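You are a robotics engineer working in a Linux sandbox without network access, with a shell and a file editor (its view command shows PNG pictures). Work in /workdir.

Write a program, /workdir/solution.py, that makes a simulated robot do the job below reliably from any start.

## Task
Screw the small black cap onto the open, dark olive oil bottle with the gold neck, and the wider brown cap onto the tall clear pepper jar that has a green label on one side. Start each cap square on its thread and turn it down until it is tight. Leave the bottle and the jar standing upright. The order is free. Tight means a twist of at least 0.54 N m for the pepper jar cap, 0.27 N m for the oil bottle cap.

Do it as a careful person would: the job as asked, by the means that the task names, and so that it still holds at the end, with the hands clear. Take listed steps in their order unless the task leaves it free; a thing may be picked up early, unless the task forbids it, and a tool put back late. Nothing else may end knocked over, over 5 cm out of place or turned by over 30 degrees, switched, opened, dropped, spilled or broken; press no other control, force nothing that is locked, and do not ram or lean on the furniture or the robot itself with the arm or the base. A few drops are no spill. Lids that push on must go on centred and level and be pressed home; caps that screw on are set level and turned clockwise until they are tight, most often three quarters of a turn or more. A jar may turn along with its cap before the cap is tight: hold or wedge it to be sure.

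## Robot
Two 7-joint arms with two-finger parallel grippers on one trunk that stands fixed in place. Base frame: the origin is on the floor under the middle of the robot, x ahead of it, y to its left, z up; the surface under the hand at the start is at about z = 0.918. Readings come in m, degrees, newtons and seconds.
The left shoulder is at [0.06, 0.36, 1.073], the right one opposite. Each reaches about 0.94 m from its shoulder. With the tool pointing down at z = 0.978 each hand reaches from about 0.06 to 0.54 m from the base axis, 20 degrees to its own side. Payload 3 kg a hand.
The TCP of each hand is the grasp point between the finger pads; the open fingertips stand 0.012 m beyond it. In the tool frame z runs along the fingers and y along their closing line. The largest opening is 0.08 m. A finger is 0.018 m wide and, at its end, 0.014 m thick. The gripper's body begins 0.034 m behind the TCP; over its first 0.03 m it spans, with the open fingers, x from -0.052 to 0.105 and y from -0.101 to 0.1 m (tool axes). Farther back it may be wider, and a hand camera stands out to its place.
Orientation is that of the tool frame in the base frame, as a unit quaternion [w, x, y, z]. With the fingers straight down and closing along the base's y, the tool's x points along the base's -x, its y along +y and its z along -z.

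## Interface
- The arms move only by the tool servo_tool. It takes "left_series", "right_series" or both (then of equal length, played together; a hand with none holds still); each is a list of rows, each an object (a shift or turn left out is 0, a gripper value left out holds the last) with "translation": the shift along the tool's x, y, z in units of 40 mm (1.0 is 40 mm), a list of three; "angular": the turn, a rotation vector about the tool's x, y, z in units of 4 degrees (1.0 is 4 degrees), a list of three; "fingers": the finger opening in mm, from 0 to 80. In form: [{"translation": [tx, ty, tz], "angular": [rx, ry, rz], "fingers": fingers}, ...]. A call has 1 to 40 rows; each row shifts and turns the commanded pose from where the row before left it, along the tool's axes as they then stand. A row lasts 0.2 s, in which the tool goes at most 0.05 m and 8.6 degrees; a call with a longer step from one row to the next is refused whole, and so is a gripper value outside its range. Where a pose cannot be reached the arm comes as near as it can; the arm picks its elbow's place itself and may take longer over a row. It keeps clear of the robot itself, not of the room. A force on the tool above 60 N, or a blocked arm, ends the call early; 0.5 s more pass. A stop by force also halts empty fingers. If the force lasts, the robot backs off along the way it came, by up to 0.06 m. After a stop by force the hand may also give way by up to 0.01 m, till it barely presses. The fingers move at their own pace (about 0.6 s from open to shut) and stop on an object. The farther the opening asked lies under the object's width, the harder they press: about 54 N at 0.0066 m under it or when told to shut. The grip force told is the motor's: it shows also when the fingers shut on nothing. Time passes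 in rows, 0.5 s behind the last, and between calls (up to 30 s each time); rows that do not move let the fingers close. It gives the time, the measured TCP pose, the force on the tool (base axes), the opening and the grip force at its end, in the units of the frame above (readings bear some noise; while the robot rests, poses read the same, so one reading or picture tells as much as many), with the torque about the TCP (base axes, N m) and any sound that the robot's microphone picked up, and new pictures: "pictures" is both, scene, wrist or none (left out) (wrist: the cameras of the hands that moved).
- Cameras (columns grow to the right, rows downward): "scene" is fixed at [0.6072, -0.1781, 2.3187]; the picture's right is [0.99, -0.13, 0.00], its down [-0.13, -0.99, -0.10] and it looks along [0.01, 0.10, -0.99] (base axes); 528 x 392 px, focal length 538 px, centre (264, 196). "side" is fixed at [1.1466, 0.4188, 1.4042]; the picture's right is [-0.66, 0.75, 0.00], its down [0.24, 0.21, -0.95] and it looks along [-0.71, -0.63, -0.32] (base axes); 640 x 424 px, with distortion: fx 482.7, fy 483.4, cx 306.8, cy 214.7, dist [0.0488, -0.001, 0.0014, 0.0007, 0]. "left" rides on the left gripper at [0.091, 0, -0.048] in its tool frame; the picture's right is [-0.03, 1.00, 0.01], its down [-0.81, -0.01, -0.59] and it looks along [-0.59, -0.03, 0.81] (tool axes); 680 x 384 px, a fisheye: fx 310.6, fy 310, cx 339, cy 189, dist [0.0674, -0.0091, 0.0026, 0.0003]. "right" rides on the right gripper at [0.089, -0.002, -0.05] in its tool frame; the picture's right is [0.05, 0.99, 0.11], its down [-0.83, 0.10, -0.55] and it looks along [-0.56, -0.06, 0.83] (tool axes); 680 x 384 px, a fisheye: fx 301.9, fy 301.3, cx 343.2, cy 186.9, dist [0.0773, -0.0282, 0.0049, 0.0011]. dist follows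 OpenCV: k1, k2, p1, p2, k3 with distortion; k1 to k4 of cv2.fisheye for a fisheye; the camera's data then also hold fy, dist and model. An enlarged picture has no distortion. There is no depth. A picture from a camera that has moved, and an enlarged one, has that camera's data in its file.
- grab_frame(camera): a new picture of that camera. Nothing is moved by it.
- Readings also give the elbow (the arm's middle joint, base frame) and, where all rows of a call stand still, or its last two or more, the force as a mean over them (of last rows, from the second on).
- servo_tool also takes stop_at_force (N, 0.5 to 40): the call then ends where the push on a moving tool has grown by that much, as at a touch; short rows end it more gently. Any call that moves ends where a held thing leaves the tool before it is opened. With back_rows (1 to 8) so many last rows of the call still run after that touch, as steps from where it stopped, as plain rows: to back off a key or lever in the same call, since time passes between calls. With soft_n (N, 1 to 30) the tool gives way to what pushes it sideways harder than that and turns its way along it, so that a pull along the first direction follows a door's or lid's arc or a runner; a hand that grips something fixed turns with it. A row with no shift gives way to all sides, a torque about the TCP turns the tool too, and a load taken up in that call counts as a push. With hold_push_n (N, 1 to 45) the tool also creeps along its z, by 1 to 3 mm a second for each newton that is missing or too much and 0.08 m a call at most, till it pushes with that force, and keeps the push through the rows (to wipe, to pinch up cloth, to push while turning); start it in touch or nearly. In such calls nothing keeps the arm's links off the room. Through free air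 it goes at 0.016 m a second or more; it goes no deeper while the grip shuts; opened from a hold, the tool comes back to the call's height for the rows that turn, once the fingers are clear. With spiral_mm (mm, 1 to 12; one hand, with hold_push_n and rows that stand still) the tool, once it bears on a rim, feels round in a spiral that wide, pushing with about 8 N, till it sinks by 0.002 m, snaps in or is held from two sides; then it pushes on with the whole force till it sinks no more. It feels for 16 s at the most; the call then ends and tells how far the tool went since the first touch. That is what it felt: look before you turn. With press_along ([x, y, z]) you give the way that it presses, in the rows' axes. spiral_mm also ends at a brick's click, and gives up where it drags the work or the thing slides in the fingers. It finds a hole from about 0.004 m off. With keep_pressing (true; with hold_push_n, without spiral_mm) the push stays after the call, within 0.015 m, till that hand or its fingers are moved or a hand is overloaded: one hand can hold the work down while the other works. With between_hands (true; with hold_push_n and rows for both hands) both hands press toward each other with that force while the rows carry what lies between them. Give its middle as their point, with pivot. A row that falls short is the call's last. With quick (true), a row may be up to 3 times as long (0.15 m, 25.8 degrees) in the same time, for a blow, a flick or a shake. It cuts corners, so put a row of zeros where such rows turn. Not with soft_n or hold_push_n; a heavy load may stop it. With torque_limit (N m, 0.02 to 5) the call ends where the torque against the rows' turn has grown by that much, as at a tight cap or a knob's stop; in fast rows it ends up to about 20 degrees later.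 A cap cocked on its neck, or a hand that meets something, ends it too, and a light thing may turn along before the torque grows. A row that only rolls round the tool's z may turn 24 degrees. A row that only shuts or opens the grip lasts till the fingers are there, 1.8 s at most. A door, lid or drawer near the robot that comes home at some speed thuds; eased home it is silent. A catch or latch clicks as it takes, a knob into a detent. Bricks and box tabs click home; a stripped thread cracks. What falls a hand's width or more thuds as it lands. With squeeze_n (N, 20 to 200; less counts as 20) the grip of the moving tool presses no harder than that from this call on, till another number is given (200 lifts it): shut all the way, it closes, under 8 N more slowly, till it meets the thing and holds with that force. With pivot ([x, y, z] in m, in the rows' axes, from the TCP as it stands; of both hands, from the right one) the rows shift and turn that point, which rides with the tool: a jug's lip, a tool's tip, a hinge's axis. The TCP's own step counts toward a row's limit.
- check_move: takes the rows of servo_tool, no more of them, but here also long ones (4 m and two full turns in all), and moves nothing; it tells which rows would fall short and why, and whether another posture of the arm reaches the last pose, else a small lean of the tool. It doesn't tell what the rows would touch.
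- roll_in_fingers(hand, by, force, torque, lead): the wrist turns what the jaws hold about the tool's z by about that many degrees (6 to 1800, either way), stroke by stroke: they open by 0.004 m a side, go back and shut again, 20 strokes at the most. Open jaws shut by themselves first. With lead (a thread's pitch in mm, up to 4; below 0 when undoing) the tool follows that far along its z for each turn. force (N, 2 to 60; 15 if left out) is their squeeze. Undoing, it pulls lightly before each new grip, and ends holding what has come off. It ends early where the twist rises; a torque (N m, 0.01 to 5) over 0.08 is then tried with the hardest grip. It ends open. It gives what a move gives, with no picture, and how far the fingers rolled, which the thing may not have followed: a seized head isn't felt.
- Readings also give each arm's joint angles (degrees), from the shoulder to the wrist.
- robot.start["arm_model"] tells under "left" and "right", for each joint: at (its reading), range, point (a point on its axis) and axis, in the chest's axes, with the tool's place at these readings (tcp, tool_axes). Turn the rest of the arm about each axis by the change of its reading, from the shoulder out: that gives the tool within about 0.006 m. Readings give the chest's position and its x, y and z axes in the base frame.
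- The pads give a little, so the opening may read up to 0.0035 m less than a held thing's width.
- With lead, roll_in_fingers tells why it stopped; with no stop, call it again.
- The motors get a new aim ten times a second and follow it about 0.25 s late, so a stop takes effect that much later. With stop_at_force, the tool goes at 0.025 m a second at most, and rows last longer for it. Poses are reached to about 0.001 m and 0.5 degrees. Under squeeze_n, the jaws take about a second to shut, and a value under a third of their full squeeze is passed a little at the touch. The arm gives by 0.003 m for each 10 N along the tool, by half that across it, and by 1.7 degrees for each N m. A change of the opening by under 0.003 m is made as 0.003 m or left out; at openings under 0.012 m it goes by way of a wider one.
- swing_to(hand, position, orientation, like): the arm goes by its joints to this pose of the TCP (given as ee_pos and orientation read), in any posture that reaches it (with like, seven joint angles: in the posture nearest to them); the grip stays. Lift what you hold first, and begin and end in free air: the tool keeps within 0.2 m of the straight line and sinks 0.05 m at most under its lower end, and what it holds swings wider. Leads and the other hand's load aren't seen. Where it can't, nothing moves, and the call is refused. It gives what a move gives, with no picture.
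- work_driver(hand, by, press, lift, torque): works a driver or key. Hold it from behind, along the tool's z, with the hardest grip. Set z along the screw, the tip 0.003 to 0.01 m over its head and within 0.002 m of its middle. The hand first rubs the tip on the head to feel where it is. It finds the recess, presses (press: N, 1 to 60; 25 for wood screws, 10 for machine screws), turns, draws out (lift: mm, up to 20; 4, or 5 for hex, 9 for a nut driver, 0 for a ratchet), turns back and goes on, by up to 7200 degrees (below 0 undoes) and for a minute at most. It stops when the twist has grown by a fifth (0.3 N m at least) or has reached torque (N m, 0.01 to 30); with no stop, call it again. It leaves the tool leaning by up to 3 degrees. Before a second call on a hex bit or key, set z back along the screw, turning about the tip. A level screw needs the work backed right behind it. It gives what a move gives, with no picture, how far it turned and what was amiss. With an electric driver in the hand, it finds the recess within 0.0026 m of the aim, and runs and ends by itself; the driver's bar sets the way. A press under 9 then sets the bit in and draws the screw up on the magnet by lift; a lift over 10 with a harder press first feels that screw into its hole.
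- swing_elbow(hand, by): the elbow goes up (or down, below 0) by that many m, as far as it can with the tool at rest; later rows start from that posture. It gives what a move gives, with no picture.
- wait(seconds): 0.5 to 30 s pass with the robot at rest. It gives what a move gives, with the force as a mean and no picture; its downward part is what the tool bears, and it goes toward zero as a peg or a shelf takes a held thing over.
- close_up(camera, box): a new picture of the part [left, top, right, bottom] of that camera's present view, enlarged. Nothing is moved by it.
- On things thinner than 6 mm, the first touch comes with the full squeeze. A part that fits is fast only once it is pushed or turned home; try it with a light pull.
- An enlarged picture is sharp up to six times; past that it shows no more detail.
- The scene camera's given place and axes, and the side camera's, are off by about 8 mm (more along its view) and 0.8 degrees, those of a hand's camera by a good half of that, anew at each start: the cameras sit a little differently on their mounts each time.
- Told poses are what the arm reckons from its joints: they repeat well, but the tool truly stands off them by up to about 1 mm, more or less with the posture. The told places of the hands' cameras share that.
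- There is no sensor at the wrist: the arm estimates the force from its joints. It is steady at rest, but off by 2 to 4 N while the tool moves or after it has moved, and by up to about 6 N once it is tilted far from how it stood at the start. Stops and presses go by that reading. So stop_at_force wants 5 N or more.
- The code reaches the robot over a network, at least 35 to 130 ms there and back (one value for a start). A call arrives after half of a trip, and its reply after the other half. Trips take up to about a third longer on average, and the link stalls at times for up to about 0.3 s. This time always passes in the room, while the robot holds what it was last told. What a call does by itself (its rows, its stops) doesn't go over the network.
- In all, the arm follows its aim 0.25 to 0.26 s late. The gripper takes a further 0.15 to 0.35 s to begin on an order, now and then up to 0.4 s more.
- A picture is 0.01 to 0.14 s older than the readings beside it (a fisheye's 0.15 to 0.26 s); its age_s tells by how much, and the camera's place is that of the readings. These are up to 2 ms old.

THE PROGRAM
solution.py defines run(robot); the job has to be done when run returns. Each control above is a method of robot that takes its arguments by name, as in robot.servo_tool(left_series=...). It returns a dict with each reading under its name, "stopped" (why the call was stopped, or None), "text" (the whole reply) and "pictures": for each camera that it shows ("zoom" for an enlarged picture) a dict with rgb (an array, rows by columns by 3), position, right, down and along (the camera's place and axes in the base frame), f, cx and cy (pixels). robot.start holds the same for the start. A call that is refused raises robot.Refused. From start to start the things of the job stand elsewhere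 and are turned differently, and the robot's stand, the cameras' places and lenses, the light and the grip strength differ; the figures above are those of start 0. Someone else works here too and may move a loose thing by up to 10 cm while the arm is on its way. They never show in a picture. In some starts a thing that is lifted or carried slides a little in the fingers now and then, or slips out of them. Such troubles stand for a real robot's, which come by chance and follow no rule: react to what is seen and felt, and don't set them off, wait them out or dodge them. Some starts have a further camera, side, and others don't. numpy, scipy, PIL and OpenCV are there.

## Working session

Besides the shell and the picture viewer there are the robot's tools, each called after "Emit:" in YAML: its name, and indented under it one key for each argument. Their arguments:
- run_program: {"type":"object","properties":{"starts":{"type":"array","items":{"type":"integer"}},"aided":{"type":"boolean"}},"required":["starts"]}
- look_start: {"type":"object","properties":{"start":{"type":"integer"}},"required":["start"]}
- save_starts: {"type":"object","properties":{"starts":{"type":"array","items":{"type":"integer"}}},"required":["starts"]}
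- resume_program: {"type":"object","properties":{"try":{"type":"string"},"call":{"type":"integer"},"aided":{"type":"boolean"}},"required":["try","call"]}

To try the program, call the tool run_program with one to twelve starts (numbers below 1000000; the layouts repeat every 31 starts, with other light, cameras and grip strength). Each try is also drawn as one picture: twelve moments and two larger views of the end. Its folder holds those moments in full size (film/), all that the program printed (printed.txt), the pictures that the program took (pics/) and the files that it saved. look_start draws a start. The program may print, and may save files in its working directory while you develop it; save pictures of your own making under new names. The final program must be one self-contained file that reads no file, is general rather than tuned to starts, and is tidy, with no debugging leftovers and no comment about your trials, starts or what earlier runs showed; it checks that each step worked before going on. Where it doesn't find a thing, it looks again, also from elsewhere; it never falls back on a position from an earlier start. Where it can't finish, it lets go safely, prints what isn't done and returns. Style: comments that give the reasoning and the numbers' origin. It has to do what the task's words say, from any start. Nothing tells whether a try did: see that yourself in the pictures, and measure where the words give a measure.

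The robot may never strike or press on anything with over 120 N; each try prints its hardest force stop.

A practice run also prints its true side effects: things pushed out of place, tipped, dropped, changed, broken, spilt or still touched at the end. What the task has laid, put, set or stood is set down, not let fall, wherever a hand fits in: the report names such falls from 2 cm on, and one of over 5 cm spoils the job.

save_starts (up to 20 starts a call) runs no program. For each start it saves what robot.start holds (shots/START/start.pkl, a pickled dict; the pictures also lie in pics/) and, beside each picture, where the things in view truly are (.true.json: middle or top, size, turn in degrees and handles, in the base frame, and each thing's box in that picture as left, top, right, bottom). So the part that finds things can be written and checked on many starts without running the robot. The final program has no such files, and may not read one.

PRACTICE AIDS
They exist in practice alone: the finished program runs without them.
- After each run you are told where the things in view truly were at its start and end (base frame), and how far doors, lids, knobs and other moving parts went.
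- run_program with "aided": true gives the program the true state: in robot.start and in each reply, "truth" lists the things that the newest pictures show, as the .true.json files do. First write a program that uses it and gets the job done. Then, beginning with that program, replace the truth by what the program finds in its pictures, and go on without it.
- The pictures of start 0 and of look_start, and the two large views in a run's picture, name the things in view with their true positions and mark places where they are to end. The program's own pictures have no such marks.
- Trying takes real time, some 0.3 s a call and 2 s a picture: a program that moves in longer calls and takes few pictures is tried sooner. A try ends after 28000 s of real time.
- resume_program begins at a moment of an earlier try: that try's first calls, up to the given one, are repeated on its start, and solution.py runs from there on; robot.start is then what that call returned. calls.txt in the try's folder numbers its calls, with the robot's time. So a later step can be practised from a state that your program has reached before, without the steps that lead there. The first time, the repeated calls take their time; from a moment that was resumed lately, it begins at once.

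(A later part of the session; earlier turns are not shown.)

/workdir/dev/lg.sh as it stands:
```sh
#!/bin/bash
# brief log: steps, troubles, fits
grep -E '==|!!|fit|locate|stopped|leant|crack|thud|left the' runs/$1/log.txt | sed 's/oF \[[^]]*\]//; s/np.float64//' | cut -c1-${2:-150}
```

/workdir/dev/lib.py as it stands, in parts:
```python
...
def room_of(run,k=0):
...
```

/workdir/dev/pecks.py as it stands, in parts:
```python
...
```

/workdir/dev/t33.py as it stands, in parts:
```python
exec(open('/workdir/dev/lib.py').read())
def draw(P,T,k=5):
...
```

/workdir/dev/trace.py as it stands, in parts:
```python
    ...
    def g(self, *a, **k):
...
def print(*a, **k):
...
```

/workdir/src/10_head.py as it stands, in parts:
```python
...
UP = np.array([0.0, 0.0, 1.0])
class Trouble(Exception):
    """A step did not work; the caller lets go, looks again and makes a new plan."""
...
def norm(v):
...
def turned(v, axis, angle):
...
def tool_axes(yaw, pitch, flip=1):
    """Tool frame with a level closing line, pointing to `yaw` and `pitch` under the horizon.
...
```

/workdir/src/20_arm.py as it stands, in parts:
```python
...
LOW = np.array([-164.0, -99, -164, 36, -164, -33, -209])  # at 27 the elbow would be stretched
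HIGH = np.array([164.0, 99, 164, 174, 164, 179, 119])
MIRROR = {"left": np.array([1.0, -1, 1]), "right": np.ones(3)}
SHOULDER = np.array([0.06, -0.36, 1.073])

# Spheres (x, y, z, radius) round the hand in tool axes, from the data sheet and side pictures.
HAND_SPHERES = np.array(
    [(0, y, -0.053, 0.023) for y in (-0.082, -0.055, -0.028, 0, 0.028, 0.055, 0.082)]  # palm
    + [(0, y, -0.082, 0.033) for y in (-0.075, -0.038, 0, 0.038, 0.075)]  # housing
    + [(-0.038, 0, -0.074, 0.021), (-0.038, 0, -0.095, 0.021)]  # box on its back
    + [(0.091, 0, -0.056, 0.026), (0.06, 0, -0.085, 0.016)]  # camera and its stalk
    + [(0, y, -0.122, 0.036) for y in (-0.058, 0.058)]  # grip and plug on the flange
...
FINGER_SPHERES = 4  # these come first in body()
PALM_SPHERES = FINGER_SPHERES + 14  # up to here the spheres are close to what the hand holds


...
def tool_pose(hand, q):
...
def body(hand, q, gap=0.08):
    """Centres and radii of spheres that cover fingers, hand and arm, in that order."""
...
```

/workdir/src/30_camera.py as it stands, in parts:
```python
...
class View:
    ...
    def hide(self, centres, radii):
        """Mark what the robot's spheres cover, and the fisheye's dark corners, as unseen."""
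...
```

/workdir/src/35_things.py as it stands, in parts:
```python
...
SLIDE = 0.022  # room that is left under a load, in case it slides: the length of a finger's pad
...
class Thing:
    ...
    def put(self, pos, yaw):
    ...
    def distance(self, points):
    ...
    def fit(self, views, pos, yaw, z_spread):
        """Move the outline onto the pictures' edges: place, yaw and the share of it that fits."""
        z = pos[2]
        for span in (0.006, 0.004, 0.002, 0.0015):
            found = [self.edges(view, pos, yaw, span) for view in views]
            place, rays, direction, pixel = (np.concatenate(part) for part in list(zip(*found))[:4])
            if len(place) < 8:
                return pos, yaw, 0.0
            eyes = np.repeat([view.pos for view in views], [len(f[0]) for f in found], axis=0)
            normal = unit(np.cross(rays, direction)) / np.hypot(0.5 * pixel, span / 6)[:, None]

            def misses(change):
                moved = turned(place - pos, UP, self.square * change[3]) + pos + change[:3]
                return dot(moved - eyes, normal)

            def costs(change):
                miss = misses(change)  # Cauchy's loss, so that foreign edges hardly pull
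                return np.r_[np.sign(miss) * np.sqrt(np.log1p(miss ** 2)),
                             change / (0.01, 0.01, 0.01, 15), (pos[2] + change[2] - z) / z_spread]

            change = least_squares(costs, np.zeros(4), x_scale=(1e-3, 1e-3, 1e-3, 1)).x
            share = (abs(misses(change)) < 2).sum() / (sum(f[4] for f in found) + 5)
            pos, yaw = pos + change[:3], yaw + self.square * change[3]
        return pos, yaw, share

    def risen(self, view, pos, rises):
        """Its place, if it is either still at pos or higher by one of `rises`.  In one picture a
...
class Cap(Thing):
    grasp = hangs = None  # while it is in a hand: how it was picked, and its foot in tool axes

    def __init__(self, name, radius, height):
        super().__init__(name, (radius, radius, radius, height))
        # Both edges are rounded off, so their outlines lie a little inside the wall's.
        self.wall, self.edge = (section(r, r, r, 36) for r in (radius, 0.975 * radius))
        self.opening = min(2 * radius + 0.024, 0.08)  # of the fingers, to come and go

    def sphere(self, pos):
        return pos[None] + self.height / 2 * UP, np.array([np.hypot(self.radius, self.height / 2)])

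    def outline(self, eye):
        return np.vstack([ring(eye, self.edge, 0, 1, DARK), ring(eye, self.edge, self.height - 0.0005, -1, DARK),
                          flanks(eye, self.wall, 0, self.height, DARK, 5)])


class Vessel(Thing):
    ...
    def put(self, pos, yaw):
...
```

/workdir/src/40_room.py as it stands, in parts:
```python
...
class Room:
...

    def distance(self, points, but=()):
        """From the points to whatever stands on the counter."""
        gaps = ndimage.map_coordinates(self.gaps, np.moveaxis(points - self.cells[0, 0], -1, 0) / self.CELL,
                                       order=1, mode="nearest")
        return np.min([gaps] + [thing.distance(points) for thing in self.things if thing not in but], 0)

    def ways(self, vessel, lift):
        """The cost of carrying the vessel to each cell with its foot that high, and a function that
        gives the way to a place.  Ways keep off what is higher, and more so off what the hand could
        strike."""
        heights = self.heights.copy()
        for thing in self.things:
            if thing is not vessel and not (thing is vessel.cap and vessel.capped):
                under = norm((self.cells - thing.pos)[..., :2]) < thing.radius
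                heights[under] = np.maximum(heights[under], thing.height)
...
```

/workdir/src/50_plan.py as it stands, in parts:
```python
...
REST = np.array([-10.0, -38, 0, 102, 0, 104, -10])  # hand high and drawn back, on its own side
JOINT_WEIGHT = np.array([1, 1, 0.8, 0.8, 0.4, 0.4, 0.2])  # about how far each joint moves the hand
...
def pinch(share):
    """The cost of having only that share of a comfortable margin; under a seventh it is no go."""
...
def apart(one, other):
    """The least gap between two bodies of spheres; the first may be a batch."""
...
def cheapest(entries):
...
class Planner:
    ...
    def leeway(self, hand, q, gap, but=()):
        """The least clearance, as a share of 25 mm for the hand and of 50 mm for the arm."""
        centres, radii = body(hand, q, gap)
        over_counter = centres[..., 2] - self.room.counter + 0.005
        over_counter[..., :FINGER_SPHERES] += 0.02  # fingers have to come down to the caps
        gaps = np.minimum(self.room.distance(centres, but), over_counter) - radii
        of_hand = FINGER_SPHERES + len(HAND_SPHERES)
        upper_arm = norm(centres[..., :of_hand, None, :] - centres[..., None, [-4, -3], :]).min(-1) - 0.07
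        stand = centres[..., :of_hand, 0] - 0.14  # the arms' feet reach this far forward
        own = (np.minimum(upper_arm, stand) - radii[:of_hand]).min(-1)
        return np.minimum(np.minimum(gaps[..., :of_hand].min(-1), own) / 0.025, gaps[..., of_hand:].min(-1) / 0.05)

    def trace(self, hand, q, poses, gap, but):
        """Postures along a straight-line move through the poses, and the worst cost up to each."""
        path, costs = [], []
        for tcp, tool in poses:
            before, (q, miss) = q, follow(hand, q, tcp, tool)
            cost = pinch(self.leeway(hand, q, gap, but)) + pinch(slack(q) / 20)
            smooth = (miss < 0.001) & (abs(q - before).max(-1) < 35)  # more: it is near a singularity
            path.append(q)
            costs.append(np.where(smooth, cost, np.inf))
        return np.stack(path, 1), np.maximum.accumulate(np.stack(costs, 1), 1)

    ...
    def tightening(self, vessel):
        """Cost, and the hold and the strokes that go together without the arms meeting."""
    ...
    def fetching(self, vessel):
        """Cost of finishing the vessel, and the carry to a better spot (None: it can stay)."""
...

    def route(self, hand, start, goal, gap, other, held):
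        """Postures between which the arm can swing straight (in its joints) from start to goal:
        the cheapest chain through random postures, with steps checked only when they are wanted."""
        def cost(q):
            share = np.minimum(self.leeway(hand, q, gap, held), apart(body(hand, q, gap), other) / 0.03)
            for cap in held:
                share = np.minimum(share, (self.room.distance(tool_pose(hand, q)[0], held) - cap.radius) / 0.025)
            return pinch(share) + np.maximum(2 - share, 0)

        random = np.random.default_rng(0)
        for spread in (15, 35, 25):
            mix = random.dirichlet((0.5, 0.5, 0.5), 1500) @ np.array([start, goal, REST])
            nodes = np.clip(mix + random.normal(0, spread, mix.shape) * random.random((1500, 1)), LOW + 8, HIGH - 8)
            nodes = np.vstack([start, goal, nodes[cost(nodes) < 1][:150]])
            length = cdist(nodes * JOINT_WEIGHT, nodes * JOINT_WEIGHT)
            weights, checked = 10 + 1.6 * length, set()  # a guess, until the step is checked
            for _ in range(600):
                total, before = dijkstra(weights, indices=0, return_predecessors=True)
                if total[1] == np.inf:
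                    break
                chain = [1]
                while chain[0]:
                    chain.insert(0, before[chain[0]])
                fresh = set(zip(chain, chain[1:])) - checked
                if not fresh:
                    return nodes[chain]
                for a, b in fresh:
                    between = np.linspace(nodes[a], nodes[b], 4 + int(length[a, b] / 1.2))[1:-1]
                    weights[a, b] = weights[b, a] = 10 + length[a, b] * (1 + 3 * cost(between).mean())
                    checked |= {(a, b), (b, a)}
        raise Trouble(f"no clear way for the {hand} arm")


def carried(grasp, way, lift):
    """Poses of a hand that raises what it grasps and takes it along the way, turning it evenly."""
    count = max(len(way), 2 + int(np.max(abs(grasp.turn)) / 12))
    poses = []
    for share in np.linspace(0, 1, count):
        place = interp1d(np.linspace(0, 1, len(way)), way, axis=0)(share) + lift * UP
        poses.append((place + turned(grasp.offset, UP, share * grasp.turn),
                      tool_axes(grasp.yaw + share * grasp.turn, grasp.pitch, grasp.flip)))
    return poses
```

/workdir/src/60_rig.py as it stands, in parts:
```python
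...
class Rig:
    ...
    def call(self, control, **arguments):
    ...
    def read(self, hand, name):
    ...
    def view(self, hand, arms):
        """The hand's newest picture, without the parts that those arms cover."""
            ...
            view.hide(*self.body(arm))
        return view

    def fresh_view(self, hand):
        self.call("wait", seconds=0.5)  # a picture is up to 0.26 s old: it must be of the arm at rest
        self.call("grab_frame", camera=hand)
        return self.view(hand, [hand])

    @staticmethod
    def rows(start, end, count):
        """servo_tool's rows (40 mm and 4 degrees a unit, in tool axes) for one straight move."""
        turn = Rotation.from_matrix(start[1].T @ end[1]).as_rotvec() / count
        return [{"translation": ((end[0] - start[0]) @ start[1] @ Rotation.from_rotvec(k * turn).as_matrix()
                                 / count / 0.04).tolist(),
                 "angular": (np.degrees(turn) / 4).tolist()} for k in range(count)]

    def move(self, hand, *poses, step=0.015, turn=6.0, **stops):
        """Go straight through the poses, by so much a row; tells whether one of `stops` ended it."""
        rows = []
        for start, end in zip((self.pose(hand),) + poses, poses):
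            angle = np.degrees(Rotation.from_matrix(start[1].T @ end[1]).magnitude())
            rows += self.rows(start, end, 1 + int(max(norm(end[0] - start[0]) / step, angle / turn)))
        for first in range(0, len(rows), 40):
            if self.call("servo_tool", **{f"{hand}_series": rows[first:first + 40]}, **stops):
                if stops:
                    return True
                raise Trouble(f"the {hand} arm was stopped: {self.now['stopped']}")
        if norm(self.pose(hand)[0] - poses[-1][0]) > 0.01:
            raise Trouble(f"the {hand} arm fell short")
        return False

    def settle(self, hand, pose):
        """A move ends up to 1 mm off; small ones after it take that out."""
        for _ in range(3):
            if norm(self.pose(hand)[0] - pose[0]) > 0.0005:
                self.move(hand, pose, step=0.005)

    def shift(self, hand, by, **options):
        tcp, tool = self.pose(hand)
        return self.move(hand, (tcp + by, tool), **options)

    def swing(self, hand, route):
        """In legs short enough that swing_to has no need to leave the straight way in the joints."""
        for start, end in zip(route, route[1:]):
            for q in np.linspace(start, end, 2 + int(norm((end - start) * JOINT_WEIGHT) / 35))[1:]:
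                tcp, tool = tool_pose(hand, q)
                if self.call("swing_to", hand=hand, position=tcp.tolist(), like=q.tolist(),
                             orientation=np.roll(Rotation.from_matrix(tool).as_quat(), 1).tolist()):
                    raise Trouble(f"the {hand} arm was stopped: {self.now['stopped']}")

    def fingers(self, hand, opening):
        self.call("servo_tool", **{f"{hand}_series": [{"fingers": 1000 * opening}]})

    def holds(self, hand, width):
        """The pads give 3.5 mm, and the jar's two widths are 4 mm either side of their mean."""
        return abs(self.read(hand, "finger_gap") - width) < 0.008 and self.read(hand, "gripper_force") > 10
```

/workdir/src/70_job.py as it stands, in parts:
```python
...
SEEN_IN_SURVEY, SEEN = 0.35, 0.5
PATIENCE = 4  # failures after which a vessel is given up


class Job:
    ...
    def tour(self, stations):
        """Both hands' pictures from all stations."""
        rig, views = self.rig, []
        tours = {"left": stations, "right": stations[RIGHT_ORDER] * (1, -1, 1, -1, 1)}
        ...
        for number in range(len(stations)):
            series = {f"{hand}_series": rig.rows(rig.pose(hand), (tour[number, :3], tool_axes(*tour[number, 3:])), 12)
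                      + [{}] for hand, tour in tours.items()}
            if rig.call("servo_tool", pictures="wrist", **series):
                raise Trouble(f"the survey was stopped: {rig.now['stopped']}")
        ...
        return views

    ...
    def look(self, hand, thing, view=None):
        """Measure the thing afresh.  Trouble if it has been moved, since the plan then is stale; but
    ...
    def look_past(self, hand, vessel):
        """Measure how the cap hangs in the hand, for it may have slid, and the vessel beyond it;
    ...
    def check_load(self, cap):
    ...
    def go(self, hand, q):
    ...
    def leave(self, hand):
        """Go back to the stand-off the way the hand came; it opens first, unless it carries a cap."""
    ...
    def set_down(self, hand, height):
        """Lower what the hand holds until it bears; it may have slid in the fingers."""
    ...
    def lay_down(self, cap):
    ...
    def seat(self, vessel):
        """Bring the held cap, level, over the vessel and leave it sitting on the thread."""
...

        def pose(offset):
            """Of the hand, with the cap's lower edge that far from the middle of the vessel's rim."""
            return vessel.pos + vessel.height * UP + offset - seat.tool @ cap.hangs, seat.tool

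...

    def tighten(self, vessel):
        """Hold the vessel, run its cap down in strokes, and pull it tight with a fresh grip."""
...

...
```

View /workdir/out/a.png

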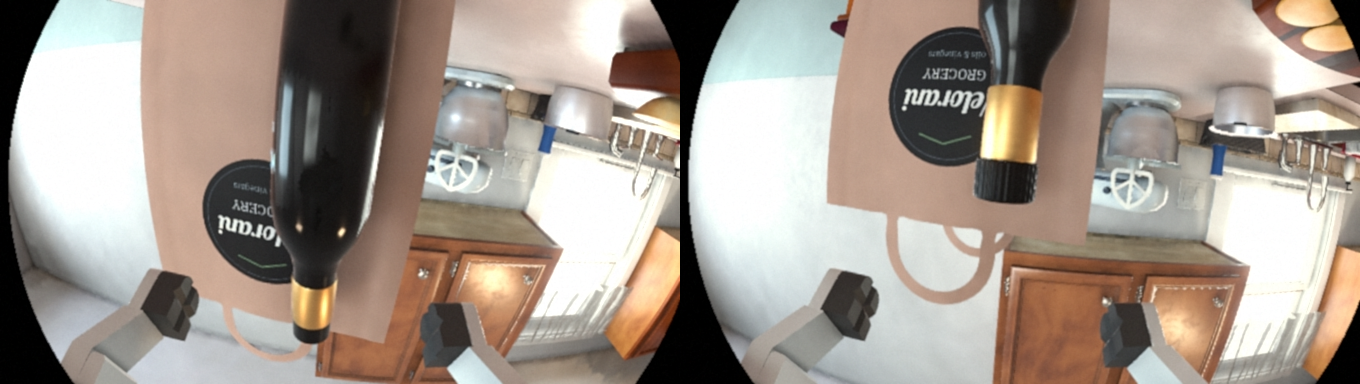

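```bash
cd /workdir && export OMP_NUM_THREADS=1 OPENBLAS_NUM_THREADS=1 && cat > dev/ed.py <<'E'
def sub(name,*pairs):
    p='/workdir/src/'+name; s=open(p).read()
    for old,new in zip(pairs[::2],pairs[1::2]):
        if isinstance(old,tuple): i=s.index(old[0]); old=s[i:s.index(old[1],i)]
        assert s.count(old)==1,(name,old[:60],s.count(old)); s=s.replace(old,new)
    open(p,'w').write(s)
E
python - <<'E'
exec(open('/workdir/dev/ed.py').read())
sub('35_things.py','''    grasp = hangs = None  # while it is in a hand: how it was picked, and its foot in tool axes
''','''    any_contrast = 0.4  # a lit side, or dark wood behind it, turns the contrast round
    grasp = hangs = None  # while it is in a hand: how it was picked, and its foot in tool axes
''','''        return pos, yaw, share

    def risen''','''        return pos, yaw, share - self.any_contrast / 5  # that lets more fit by chance

    def risen''')
sub('40_room.py',('    def distance(self, points, but=()):','    def ways'),'''    def distance(self, points, but=(), trim=0):
        """From the points to whatever stands on the counter.  Edge points scatter, which makes
        what is on the map about 10 mm too thick; `trim` takes that off."""
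        gaps = ndimage.map_coordinates(self.gaps, np.moveaxis(points - self.cells[0, 0], -1, 0) / self.CELL,
                                       order=1, mode="nearest")
        return np.min([gaps + trim] + [thing.distance(points) for thing in self.things if thing not in but], 0)

''')
sub('20_arm.py','''SHOULDER = np.array([0.06, -0.36, 1.073])
''','''SHOULDER = np.array([0.06, -0.36, 1.073])
MAST = np.array([-0.155, 0.0])  # the post between the arms, as the side camera shows it
''','''PALM_SPHERES = FINGER_SPHERES + 14  # up to here the spheres are close to what the hand holds
''','')
sub('50_plan.py',('        centres, radii = body(hand, q, gap)\n        over_counter','    def trace'),'''        centres, radii = body(hand, q, gap)
        finger, of_hand = np.arange(len(radii)) < FINGER_SPHERES, FINGER_SPHERES + len(HAND_SPHERES)
        # Fingers have to come down to the caps and reach round things; they do it by feel.
        gaps = np.min([self.room.distance(centres, but, trim=0.01 * finger),
                       centres[..., 2] - self.room.counter + 0.005 + 0.02 * finger,
                       norm(centres[..., :2] - MAST) - 0.015], 0) - radii
        upper_arm = norm(centres[..., :of_hand, None, :] - centres[..., None, [-4, -3], :]).min(-1) - 0.07
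        stand = centres[..., :of_hand, 0] - 0.14  # the arms' feet reach this far forward
        own = np.minimum(upper_arm, stand) - radii[:of_hand]
        return np.minimum(np.minimum(gaps[..., :of_hand], own).min(-1) / 0.025,
                          gaps[..., of_hand:-2].min(-1) / 0.05)  # the last two, the shoulder, stay put

''',('    def route(self','def carried'),'''    def route(self, hand, start, goal, gap, other, held):
        """Postures between which the arm can swing straight (in its joints) from start to goal:
        the cheapest chain through random postures, with steps checked only when they are wanted."""
        def margin(q):
            shares = [self.leeway(hand, q, gap, held), apart(body(hand, q, gap), other) / 0.03]
            shares += [(self.room.distance(tool_pose(hand, q)[0], held) - cap.radius) / 0.025 for cap in held]
            return np.min(shares, 0)

        def cost(q):
            share = margin(q) + excuse * np.maximum(1 - norm((q - start) * JOINT_WEIGHT) / 15, 0)
            return pinch(share) + np.maximum(2 - share, 0)

        excuse = max(0.3 - margin(start[None])[0], 0)  # the arm may leave a place that is too tight
        random = np.random.default_rng(0)
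        for spread in (15, 35, 25):
            mix = random.dirichlet((0.5, 0.5, 0.5), 1500) @ np.array([start, goal, REST])
            nodes = np.clip(mix + random.normal(0, spread, mix.shape) * random.random((1500, 1)), LOW + 8, HIGH - 8)
            nodes = np.vstack([start, goal, nodes[cost(nodes) < 1][:150]])
            length = cdist(nodes * JOINT_WEIGHT, nodes * JOINT_WEIGHT)
            tolls = np.full(length.shape, np.nan)
            for guess in 1.6 * 1.01 ** np.arange(500):  # for unchecked steps; it grows, so the search ends
                total, before = dijkstra(10 + length * np.where(np.isnan(tolls), guess, tolls), indices=0,
                                         return_predecessors=True)
                if total[1] == np.inf:
                    break
                chain = [1]
                while chain[0]:
                    chain.insert(0, before[chain[0]])
                fresh = [(a, b) for a, b in zip(chain, chain[1:]) if np.isnan(tolls[a, b])]
                if not fresh:
                    return nodes[chain]
                for a, b in fresh:
                    between = np.linspace(nodes[a], nodes[b], 4 + int(length[a, b] / 1.2))[1:-1]
                    tolls[a, b] = tolls[b, a] = 1 + 3 * cost(between).mean()
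        raise Trouble(f"no clear way for the {hand} arm")


''')
sub('60_rig.py',('    @staticmethod\n    def rows','        for first in range(0, len(rows), 40):'),'''    @staticmethod
    def row_count(start, end, step, turn):
        angle = np.degrees(Rotation.from_matrix(start[1].T @ end[1]).magnitude())
        return 1 + int(max(norm(end[0] - start[0]) / step, angle / turn))

    @staticmethod
    def rows(start, end, count):
        """servo_tool's rows (40 mm and 4 degrees a unit, in tool axes) for one straight move."""
        turn = Rotation.from_matrix(start[1].T @ end[1]).as_rotvec() / count
        return [{"translation": ((end[0] - start[0]) @ start[1] @ Rotation.from_rotvec(k * turn).as_matrix()
                                 / count / 0.04).tolist(),
                 "angular": (np.degrees(turn) / 4).tolist()} for k in range(count)]

    def move(self, hand, *poses, step=0.015, turn=6.0, **stops):
        """Go straight through the poses, by so much a row; tells whether one of `stops` ended it."""
        rows = []
        for leg in zip((self.pose(hand),) + poses, poses):
            rows += self.rows(*leg, self.row_count(*leg, step, turn))
''',('        for start, end in zip(route, route[1:]):','    def fingers'),'''        for start, end in zip(route, route[1:]):
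            stations = np.linspace(start, end, 2 + int(norm((end - start) * JOINT_WEIGHT) / 35))
            for before, q in zip(stations, stations[1:]):
                tcp, tool = tool_pose(hand, q)
                try:
                    self.call("swing_to", hand=hand, position=tcp.tolist(), like=q.tolist(),
                              orientation=np.roll(Rotation.from_matrix(tool).as_quat(), 1).tolist())
                except Trouble:  # refused: the same way by rows, with the elbow left to the robot
                    self.move(hand, *zip(*tool_pose(hand, np.linspace(before, q, 6)[1:])))
                if self.now["stopped"]:
                    raise Trouble(f"the {hand} arm was stopped: {self.now['stopped']}")

''',('    def settle(self','    def shift'),'')
sub('70_job.py',('            series = {f"{hand}_series": rig.rows(rig.pose(hand), (tour','            if rig.call("servo_tool", pictures'),'''            legs = {hand: (rig.pose(hand), (tour[number, :3], tool_axes(*tour[number, 3:])))
                    for hand, tour in tours.items()}
            count = max(12, *(rig.row_count(*leg, 0.04, 7) for leg in legs.values()))
            series = {f"{hand}_series": rig.rows(*leg, count) + [{}] for hand, leg in legs.items()}
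''',('''        def pose(offset):
            """Of the hand, with the cap's lower''','    def tighten'),'''        def on_rim():
            return vessel.pos + vessel.height * UP - seat.tool @ cap.hangs

        self.go(hand, seat.entry)
        if not self.look_past(hand, vessel):
            return
        self.engaged[hand] = seat, cap.opening
        for _ in range(4):
            self.rig.move(hand, (on_rim() + (SLIDE + 0.005) * UP, seat.tool))
            if not self.look_past(hand, vessel):
                self.leave(hand)
                return
            if self.lower_level(hand, vessel, on_rim(), seat.tool) or self.hook_on(hand, vessel, on_rim(), seat.tool):
                cap.grasp, vessel.capped = None, True
                vessel.put(vessel.pos, vessel.yaw)
                self.leave(hand)
                self.look(hand, cap)
                return
        self.leave(hand)
        self.lay_down(cap)
        raise Trouble(f"the {cap.name} did not go over the neck")

    def lower_level(self, hand, vessel, tcp, tool):
        """Lower the cap straight through tcp, where it is level with the rim.  Short legs take up
        the joints' backlash and correct for it."""
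        return self.lower(hand, vessel, tcp, [(tcp + air * UP, tool) for air in (0.008, 0.005, 0.002)])

    def hook_on(self, hand, vessel, tcp, tool):
        """The black cap has under 1 mm of play, so it may land on the rim.  Then one edge is dipped
        past the lip, 3 mm outside it, and drawn against the neck, which centres the two from 2 mm
        off.  The cap is level again 6 mm down, long before the thread."""
        rig, cap = self.rig, vessel.cap
        tcp = np.r_[tcp[:2], rig.pose(hand)[0][2] - HOP]  # the rim's height, as it was just felt
        lever, ways = -tool @ cap.hangs, []
        for axis in (tool[:, 1], -tool[:, 1]):  # dips along the camera's view, where the aim is worst
            poses = [(tcp - lever + turned(lever, axis, lean) + out * np.cross(axis, UP)
                      + (0.92 * cap.radius * np.sin(np.radians(lean)) - dip) * UP, turned(tool.T, axis, lean).T)
                     for out, dip, lean in ((0.003, -0.005, 12), (0.003, 0.0018, 12), (-0.001, 0.003, 12),
                                            (-0.001, 0.004, 6), (0, 0.006, 0))]
            _, costs = self.planner.trace(hand, rig.read(hand, "joint angles")[None], poses, 2 * cap.radius,
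                                          [cap, vessel])
            ways.append((costs.max(), poses))
        cost, poses = cheapest(ways)
        return cost < np.inf and self.lower(hand, vessel, tcp, poses)

    def lower(self, hand, vessel, tcp, poses):
        """Take the cap through the poses and on down until it bears.  Tells whether that is on the
        thread; if not, it is lifted off again."""
        rig, cap, depth = self.rig, vessel.cap, vessel.height - vessel.seat
        for pose in poses + [(tcp - (depth + 0.004) * UP, poses[-1][1])]:
            if rig.move(hand, pose, step=0.0025, turn=2, stop_at_force=6.5):
                break
        self.check_load(cap)
        if rig.pose(hand)[0][2] < tcp[2] - 0.7 * depth:
            return True
        # A cap that has slid on the way down may be on the thread all the same, and then the
        # vessel comes up with it.
        rig.shift(hand, HOP * UP)
        view, (tcp, tool) = rig.fresh_view(hand), rig.pose(hand)
        view.hide(*cap.sphere(tcp + tool @ cap.hangs - depth * UP))
        caught = (vessel.risen(view, vessel.pos, [HOP - 0.001]) - vessel.pos)[2] > HOP / 2
        if caught:
            self.set_down(hand, HOP)
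        return caught

''','''PATIENCE = 4  # failures after which a vessel is given up
''','''HOP = 0.008  # a cap that has landed on the rim is lifted by this much
PATIENCE = 6  # failures after which a vessel is given up
''')
E
./build.sh trace; cat > dev/t29.py <<'E'
exec(open('/workdir/dev/lib.py').read())
P,(b,j,bc,jc)=room_of('025_start4')
b.put(np.array([.65,-.25,.9231]),0); q=np.array([104.,47,-76,96,-63,-2,-70]); t=time.time()
print(P.route('left',q,REST,.08,body('right',REST),[]).round(),time.time()-t)
for k in (0,1):
  P,(b,j,bc,jc)=room_of('025_start10',k); j.capped=j.tight=True; j.put(np.array([.54,.28,.91]),j.yaw)
  c,(g,w,l)=P.fetching(b); print(c,g.cost,g.yaw,g.pitch,g.offset,w[-1],l)
P,(b,j,bc,jc)=room_of('025_start3'); b.capped=True; b.put(b.pos,b.yaw)
cost,(hold,turn)=P.tightening(b); print(cost,hold.hand,hold.yaw,hold.pitch,hold.entry.round(),hold.q.round())
E
python dev/t29.py
```

```text
1698 solution.py
[[104.  47. -76.  96. -63.  -2. -70.]
 [-10. -38.   0. 102.   0. 104. -10.]] 0.054369449615478516
10.264128651876725 3.2585378949129917 315.0 15 [0.    0.    0.234] [0.58   0.11   0.9106] 0.027
9.708676289114456 1.804852026025749 315.0 15 [0.    0.    0.234] [0.53   0.16   0.9095] 0.027
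2.8321799902987372 left 300.0 25 [ -11.  -48.   69.  155.  140.   38. -107.] [ -30.  -47.   87.  142.  146.   40. -110.]
```

Emit:
run_program:
  starts: [3,14,11,16,18,20,22,25]
  aided: true

```text
start 3: the program ran to its end; ended at 409 s after 224 calls; force stops 0; side effects: none; picture: runs/030_start3/film.png
truly, at the start (base frame, m): olive oil bottle middle [0.386, -0.099, 1.026], turned -124.0 degrees; pepper jar middle [0.519, -0.039, 1.003], turned 14.0 degrees; vinegar bottle cap middle [0.47, -0.312, 1.166], turned -153.0 degrees; paper bag middle [0.481, -0.305, 1.038]; vinegar bottle middle [0.47, -0.312, 1.039], turned -153.0 degrees; paper towel roll middle [0.401, -0.527, 1.085], turned -123.0 degrees; salt jar clasp middle [0.557, 0.385, 0.991], turned to 0.0 degrees (shut 0.0, open 100.0); salt jar lid middle [0.596, 0.368, 0.985], turned to -0.0 degrees (shut 0.0, open 125.0); oil bottle cap middle [0.564, 0.1, 0.914], turned -86.0 degrees; squash end middle [0.756, -0.198, 0.955], turned -163.0 degrees
truly, at the end (base frame, m): olive oil bottle middle [0.387, -0.098, 1.026], turned -124.0 degrees; pepper jar middle [0.504, -0.037, 1.003], turned 14.0 degrees; vinegar bottle cap middle [0.47, -0.312, 1.166], turned -153.0 degrees; paper towel roll middle [0.401, -0.527, 1.085], turned -123.0 degrees; oil bottle cap middle [0.387, -0.098, 1.142], turned -71.0 degrees; paper bag middle [0.481, -0.305, 1.038]; vinegar bottle middle [0.47, -0.312, 1.039], turned -153.0 degrees
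truly, parts that move: salt jar clasp turns from 0 (shut) to 100 (open) degrees: 0 at the start, 0 to 0 on the way, 0 at the end; salt jar lid turns from 0 (shut) to 125 (open) degrees: -0 at the start, -0 to -0 on the way, -0 at the end
The black cap is tight on the oil bottle: 0.47 N m after 272 degrees.
The brown cap is tight on the pepper jar: 1.00 N m after 274 degrees.
calls 224 real 680

start 14: the program ran to its end; ended at 980 s after 336 calls; force stops 0; side effects: none; picture: runs/030_start14/film.png
truly, at the start (base frame, m): olive oil bottle middle [0.882, 0.143, 1.028], turned 12.0 degrees; pepper jar middle [0.746, 0.445, 1.005], turned -88.0 degrees; squash half middle [0.533, 0.209, 0.98], turned 57.0 degrees; squash half middle [0.396, 0.186, 0.985], turned 51.0 degrees; squash end middle [0.543, 0.315, 0.958], turned 47.0 degrees; squash end middle [0.605, 0.292, 0.956], turned 9.0 degrees; salt jar lid middle [0.665, -0.253, 0.987], turned to -0.0 degrees (shut 0.0, open 125.0); salt jar clasp middle [0.703, -0.233, 0.993], turned to 0.0 degrees (shut 0.0, open 100.0); carving board middle [0.461, 0.117, 0.927], turned 93.0 degrees; glass lid middle [0.403, -0.363, 1.018], turned -174.0 degrees; ice cream scoop middle [0.427, 0.06, 0.962], turned 33.0 degrees; salt jar middle [0.665, -0.254, 0.943], turned 119.0 degrees
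truly, at the end (base frame, m): olive oil bottle middle [0.879, 0.143, 1.028], turned 11.0 degrees; pepper jar middle [0.746, 0.445, 1.005], turned -88.0 degrees; glass lid middle [0.403, -0.363, 1.018], turned -174.0 degrees
truly, parts that move: salt jar lid turns from 0 (shut) to 125 (open) degrees: -0 at the start, -0 to -0 on the way, -0 at the end; salt jar clasp turns from 0 (shut) to 100 (open) degrees: 0 at the start, 0 to 0 on the way, 0 at the end
The black cap is tight on the oil bottle: 0.77 N m after 274 degrees.
Looking again, since no way to get both hands to the pepper jar.
Looking again, since no way to get both hands to the pepper jar.
Looking again, since no way to get both hands to the pepper jar.
Looking again, since no way to get both hands to the pepper jar.
Looking again, since no way to get both hands to the pepper jar.
Looking again, since no way to get both hands to the pepper jar.
Not done: the brown cap is not tight on the pepper jar
calls 336 real 1466

start 11: the program ran to its end; ended at 338 s after 203 calls; force stops 0; side effects: none; picture: runs/030_start11/film.png
truly, at the start (base frame, m): olive oil bottle middle [0.585, -0.133, 1.042], turned -47.0 degrees; pepper jar middle [0.672, -0.027, 1.019], turned 13.0 degrees; vinegar bottle cap middle [0.72, -0.203, 1.181], turned -161.0 degrees; paper bag middle [0.732, -0.197, 1.053]; vinegar bottle middle [0.72, -0.202, 1.054], turned -161.0 degrees
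truly, at the end (base frame, m): olive oil bottle middle [0.587, -0.135, 1.042], turned -48.0 degrees; pepper jar middle [0.671, -0.028, 1.019], turned 12.0 degrees; oil bottle cap middle [0.587, -0.135, 1.157], turned -4.0 degrees
truly, parts that move: salt jar lid turns from 0 (shut) to 125 (open) degrees: -0 at the start, -0 to -0 on the way, -0 at the end; salt jar clasp turns from 0 (shut) to 100 (open) degrees: 0 at the start, 0 to 0 on the way, 0 at the end
The black cap is tight on the oil bottle: 0.59 N m after 273 degrees.
The brown cap is tight on the pepper jar: 0.85 N m after 273 degrees.
calls 203 real 755

start 16: the program ran to its end; ended at 622 s after 292 calls; force stops 0; side effects: none; picture: runs/030_start16/film.png
truly, at the start (base frame, m): olive oil bottle middle [0.412, -0.103, 1.028], turned -120.0 degrees; pepper jar middle [0.541, -0.017, 1.005], turned 36.0 degrees; vinegar bottle cap middle [0.531, -0.212, 1.168], turned -154.0 degrees; paper bag middle [0.541, -0.205, 1.039]; paper towel roll middle [0.472, -0.451, 1.08], turned -109.0 degrees; vinegar bottle middle [0.53, -0.212, 1.041], turned -154.0 degrees; paper towel stand middle [0.472, -0.45, 1.073], turned -79.0 degrees
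truly, at the end (base frame, m): olive oil bottle middle [0.413, -0.104, 1.028], turned -121.0 degrees; pepper jar middle [0.542, -0.017, 1.005], turned 38.0 degrees; vinegar bottle cap middle [0.531, -0.212, 1.168], turned -154.0 degrees; paper towel roll middle [0.472, -0.451, 1.08], turned -109.0 degrees; oil bottle cap middle [0.413, -0.104, 1.144], turned -35.0 degrees
truly, parts that move: salt jar clasp turns from 0 (shut) to 100 (open) degrees: 0 at the start, 0 to 0 on the way, 0 at the end; salt jar lid turns from 0 (shut) to 125 (open) degrees: -0 at the start, -0 to -0 on the way, -0 at the end; food cupboard right door turns from 0 (shut) to 105 (open) degrees: 0 at the start, 0 to 0 on the way, 0 at the end
The black cap is tight on the oil bottle: 0.66 N m after 274 degrees.
Looking again, since the left arm was stopped: stopped in row 8 (left hand): the held thing left the tool; the commanded pose is now the measured one.
Looking again, since the left arm was stopped: stopped in row 5 (left hand): the held thing left the tool; the commanded pose is now the measured one.
The brown cap is tight on the pepper jar: 0.81 N m after 274 degrees.
calls 292 real 961

start 18: the program ran to its end; ended at 822 s after 384 calls; force stops 0; side effects: none; picture: runs/030_start18/film.png
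truly, at the start (base frame, m): olive oil bottle middle [0.887, 0.155, 1.038], turned -142.0 degrees; pepper jar middle [0.752, 0.483, 1.015], turned -100.0 degrees; ice cream scoop middle [0.459, 0.046, 0.972], turned 36.0 degrees; squash end middle [0.56, 0.307, 0.967], turned 50.0 degrees; squash end middle [0.624, 0.288, 0.966], turned 12.0 degrees; squash half middle [0.556, 0.201, 0.99], turned 60.0 degrees; glass lid middle [0.458, -0.346, 1.025], turned 173.0 degrees; squash half middle [0.42, 0.17, 0.995], turned 54.0 degrees; carving board middle [0.489, 0.105, 0.936], turned 96.0 degrees; vinegar bottle cap middle [0.918, 0.378, 1.177], turned 22.0 degrees; salt jar lid middle [0.763, -0.233, 0.996], turned to -0.0 degrees (shut 0.0, open 125.0); casserole dish middle [0.458, -0.346, 0.957], turned 173.0 degrees
truly, at the end (base frame, m): olive oil bottle middle [0.885, 0.157, 1.038], turned -143.0 degrees; pepper jar middle [0.757, 0.498, 1.015], turned -99.0 degrees; glass lid middle [0.458, -0.346, 1.025], turned 173.0 degrees
truly, parts that move: salt jar lid turns from 0 (shut) to 125 (open) degrees: -0 at the start, -0 to -0 on the way, -0 at the end; salt jar clasp turns from 0 (shut) to 100 (open) degrees: 0 at the start, 0 to 0 on the way, 0 at the end; mixer whisk turns from 0 (shut) to 360 (open) degrees: -0 at the start, -0 to -0 on the way, -0 at the end; mixer speed dial turns from 0 (shut) to 120 (open) degrees: 0 at the start, 0 to 0 on the way, 0 at the end
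Looking again, since no clear way for the right arm.
Looking again, since no clear way for the right arm.
The brown cap is tight on the pepper jar: 1.07 N m after 272 degrees.
Looking again, since no way to get both hands to the oil bottle.
The black cap is tight on the oil bottle: 0.55 N m after 271 degrees.
calls 384 real 1246

start 20: the program ran to its end; ended at 1166 s after 462 calls; force stops 0; side effects: none; picture: runs/030_start20/film.png
truly, at the start (base frame, m): olive oil bottle middle [0.502, 0.016, 1.044], turned 140.0 degrees; pepper jar middle [0.545, -0.121, 1.021], turned 33.0 degrees; vinegar bottle cap middle [0.491, -0.256, 1.183], turned -165.0 degrees; paper bag middle [0.503, -0.251, 1.055]; vinegar bottle middle [0.491, -0.256, 1.057], turned -165.0 degrees; paper towel roll middle [0.373, -0.474, 1.091], turned -81.0 degrees; oil bottle cap middle [0.647, 0.153, 0.932], turned -67.0 degrees
truly, at the end (base frame, m): olive oil bottle middle [0.511, 0.03, 1.044], turned 138.0 degrees; pepper jar middle [0.472, -0.015, 1.021], turned 52.0 degrees; vinegar bottle cap middle [0.491, -0.256, 1.183], turned -165.0 degrees; paper towel roll middle [0.373, -0.474, 1.091], turned -81.0 degrees; paper bag middle [0.503, -0.251, 1.055]
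truly, parts that move: salt jar clasp turns from 0 (shut) to 100 (open) degrees: 0 at the start, 0 to 0 on the way, 0 at the end; salt jar lid turns from 0 (shut) to 125 (open) degrees: -0 at the start, -0 to -0 on the way, -0 at the end; food cupboard right door turns from 0 (shut) to 105 (open) degrees: 0 at the start, 0 to 0 on the way, 0 at the end
The black cap is tight on the oil bottle: 0.63 N m after 280 degrees.
Looking again, since the right arm was stopped: stopped in row 6 (right hand): the held thing left the tool; the commanded pose is now the measured one.
Looking again, since no way to get both hands to the pepper jar.
The brown cap is tight on the pepper jar: 1.21 N m after 273 degrees.
Looking again, since no way back for the pepper jar.
Looking again, since no way back for the pepper jar.
Looking again, since no way back for the pepper jar.
Looking again, since no way back for the pepper jar.
Looking again, since no way back for the pepper jar.
Looking again, since no way back for the pepper jar.
Looking again, since no way back for the pepper jar.
Looking again, since no way back for the pepper jar.
Looking again, since no way back for the pepper jar.
Looking again, since no way back for the pepper jar.
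Not done: the pepper jar is not back in its place
calls 462 real 1670

start 22: the program ran to its end; ended at 492 s after 255 calls; force stops 0; side effects: none; picture: runs/030_start22/film.png
truly, at the start (base frame, m): olive oil bottle middle [0.676, 0.406, 1.032], turned -161.0 degrees; pepper jar middle [0.708, 0.293, 1.009], turned 75.0 degrees; squash end middle [0.515, 0.354, 0.962], turned 51.0 degrees; squash half middle [0.513, 0.248, 0.985], turned 61.0 degrees; ice cream scoop middle [0.419, 0.091, 0.966], turned 37.0 degrees; squash end middle [0.579, 0.336, 0.961], turned 13.0 degrees; squash half middle [0.378, 0.215, 0.991], turned 55.0 degrees; vinegar bottle cap middle [0.872, 0.432, 1.172], turned 23.0 degrees; carving board middle [0.448, 0.15, 0.931], turned 97.0 degrees
truly, at the end (base frame, m): olive oil bottle middle [0.678, 0.385, 1.032], turned -167.0 degrees; pepper jar middle [0.71, 0.294, 1.009], turned 74.0 degrees; oil bottle cap middle [0.678, 0.385, 1.148], turned 118.0 degrees; glass lid middle [0.434, -0.304, 1.022], turned 175.0 degrees
truly, parts that move: salt jar lid turns from 0 (shut) to 125 (open) degrees: -0 at the start, -0 to -0 on the way, -0 at the end; salt jar clasp turns from 0 (shut) to 100 (open) degrees: 0 at the start, 0 to 0 on the way, 0 at the end
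The brown cap is tight on the pepper jar: 1.05 N m after 272 degrees.
The black cap is tight on the oil bottle: 0.71 N m after 274 degrees.
calls 255 real 841

start 25: the program ran to its end; ended at 456 s after 227 calls; force stops 0; side effects: none; picture: runs/030_start25/film.png
truly, at the start (base frame, m): olive oil bottle middle [0.678, 0.312, 1.026], turned -87.0 degrees; pepper jar middle [0.667, 0.409, 1.003], turned 4.0 degrees; squash end middle [0.499, 0.344, 0.956], turned 51.0 degrees; squash half middle [0.498, 0.238, 0.977], turned 61.0 degrees; squash half middle [0.364, 0.203, 0.985], turned 55.0 degrees; squash end middle [0.563, 0.327, 0.955], turned 13.0 degrees; ice cream scoop middle [0.405, 0.08, 0.96], turned 38.0 degrees; glass lid middle [0.419, -0.343, 1.018], turned -170.0 degrees; carving board middle [0.435, 0.14, 0.925], turned 98.0 degrees
truly, at the end (base frame, m): olive oil bottle middle [0.678, 0.309, 1.026], turned -88.0 degrees; pepper jar middle [0.656, 0.415, 1.003], turned 4.0 degrees; glass lid middle [0.419, -0.343, 1.018], turned -170.0 degrees; oil bottle cap middle [0.678, 0.309, 1.142], turned -40.0 degrees; pepper jar cap middle [0.656, 0.415, 1.093], turned -78.0 degrees
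truly, parts that move: salt jar lid turns from 0 (shut) to 125 (open) degrees: -0 at the start, -0 to -0 on the way, -0 at the end; salt jar clasp turns from 0 (shut) to 100 (open) degrees: 0 at the start, 0 to 0 on the way, 0 at the end
The black cap is tight on the oil bottle: 0.52 N m after 269 degrees.
The brown cap is tight on the pepper jar: 0.99 N m after 273 degrees.
calls 227 real 793
```

```bash
cd /workdir && export OMP_NUM_THREADS=1 OPENBLAS_NUM_THREADS=1 && dev/lg.sh 030_start20 | grep -E '==|!!|locate pep|locate brown' | head -42 | grep -v -E 'WITHDRAW|SURVEY'; python dev/pecks.py 030; python dev/t33.py 030_start20 3; cp out/a.png out/b.png; python dev/t33.py 030_start14 1; python -c "
import cv2,numpy as np
cv2.imwrite('out/a.png',np.vstack([cv2.imread('out/b.png'),cv2.imread('out/a.png')]))"
```

```text
 123 locate pepper jar [ 0.5468 -0.1224  0.9216] yaw 33.3 share 0.60 ERR [ 1.8 -1.4 -0.4] yaw 0.3 tilt 0
 125 locate brown cap [0.7177 0.0208 0.9212] yaw 0.0 share 0.76 
 131 == TAKE black cap [l y-15 p90 f1 h0.015 c0.3 ] 0.054400000000000004
 175 == SEAT oil bottle
 232 == TIGHTEN oil bottle
 232 == TAKE oil bottle [l y-120 p5 f1 h0.135 c0.3 ] 0.08
 250 == TAKE black cap [r y-60 p90 f-1 h0.015 c0.8 120.0] 0.054400000000000004
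 424 == CARRY pepper jar [r y-57 p45 f-1 h0.187 c4.4 ] [0.46   0.23   0.9216] 0.077
 424 == TAKE pepper jar [r y-57 p45 f-1 h0.187 c4.4 ] 0.08
 462 !! TROUBLE the right arm was stopped: stopped in row 6 (right hand): the held thing left the tool; the commanded pose is now the measured one
 537 locate pepper jar [ 0.5464 -0.1218  0.9217] yaw 33.2 share 0.59 ERR [ 0.4 -0.8 -0.3] yaw 0.2 tilt 0
 538 locate brown cap [0.7176 0.0206 0.9202] yaw 0.0 share 0.75 
 540 == CARRY oil bottle [l y-60 p15 f1 h0.240 c0.4 ] [0.35   0.17   0.9217] 0.027
 540 == TAKE oil bottle [l y-60 p15 f1 h0.240 c0.4 ] 0.08
 599 !! TROUBLE no way to get both hands to the pepper jar
 662 locate pepper jar [ 0.5464 -0.1215  0.923 ] yaw 33.2 share 0.66 ERR [ 0.4 -0.5  1. ] yaw 0.2 tilt 0
 663 locate brown cap [0.7175 0.0197 0.9223] yaw 0.0 share 0.74 
 672 == CARRY pepper jar [r y-57 p45 f1 h0.187 c0.4 ] [0.48   0.     0.9229] 0.027
 672 == TAKE pepper jar [r y-57 p45 f1 h0.187 c0.4 ] 0.08
 728 == TAKE brown cap [l y0 p90 f1 h0.015 c0.7 ] 0.08
 749 == SEAT pepper jar
 777 == TIGHTEN pepper jar
 777 == TAKE pepper jar [l y-117 p5 f1 h0.130 c0.4 ] 0.08
 792 == TAKE brown cap [r y120 p90 f1 h0.015 c0.9 120.0] 0.08
 896 == PUT_BACK oil bottle
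 896 == CARRY oil bottle [l y-66 p75 f1 h0.240 c0.2 ] [0.5103 0.0289 0.9216] 0.027
 896 == TAKE oil bottle [l y-66 p75 f1 h0.240 c0.2 ] 0.08
 937 == PUT_BACK pepper jar
 937 !! TROUBLE no way back for the pepper jar
1000 locate pepper jar [ 0.4728 -0.0151  0.9214] yaw 51.6 share 0.62 ERR [ 0.8 -0.1 -0.6] yaw -0.4 tilt 0
1000 == PUT_BACK pepper jar
1000 !! TROUBLE no way back for the pepper jar
1080 locate pepper jar [ 0.4727 -0.016   0.9217] yaw 51.5 share 0.63 ERR [ 0.7 -1.  -0.3] yaw -0.5 tilt 0
030_start11 | oil (0.9 0.5 t1) (2.2 0.2) | pep (0.0 0.0)
030_start14 | oil (0.0 0.0)
030_start16 | oil (1.0 -0.3) | pep (1.0 -0.0 t1)
030_start18 | pep (1.0 -0.0) | oil (0.9 0.5) (0.4 -0.9 t1)
030_start20 | oil (1.0 -0.2) (0.0 0.0) | pep (0.0 0.0 t1)
030_start22 | pep (0.2 -1.0) | oil (0.0 0.0) (0.9 -0.5) (1.9 1.2 t5) | oil (1.4 0.4 t1)
030_start25 | oil (1.2 -0.8) | pep (-0.7 -0.7)
030_start3 | oil (0.7 0.7) (-0.0 1.4) | pep (-1.0 -0.3)
```

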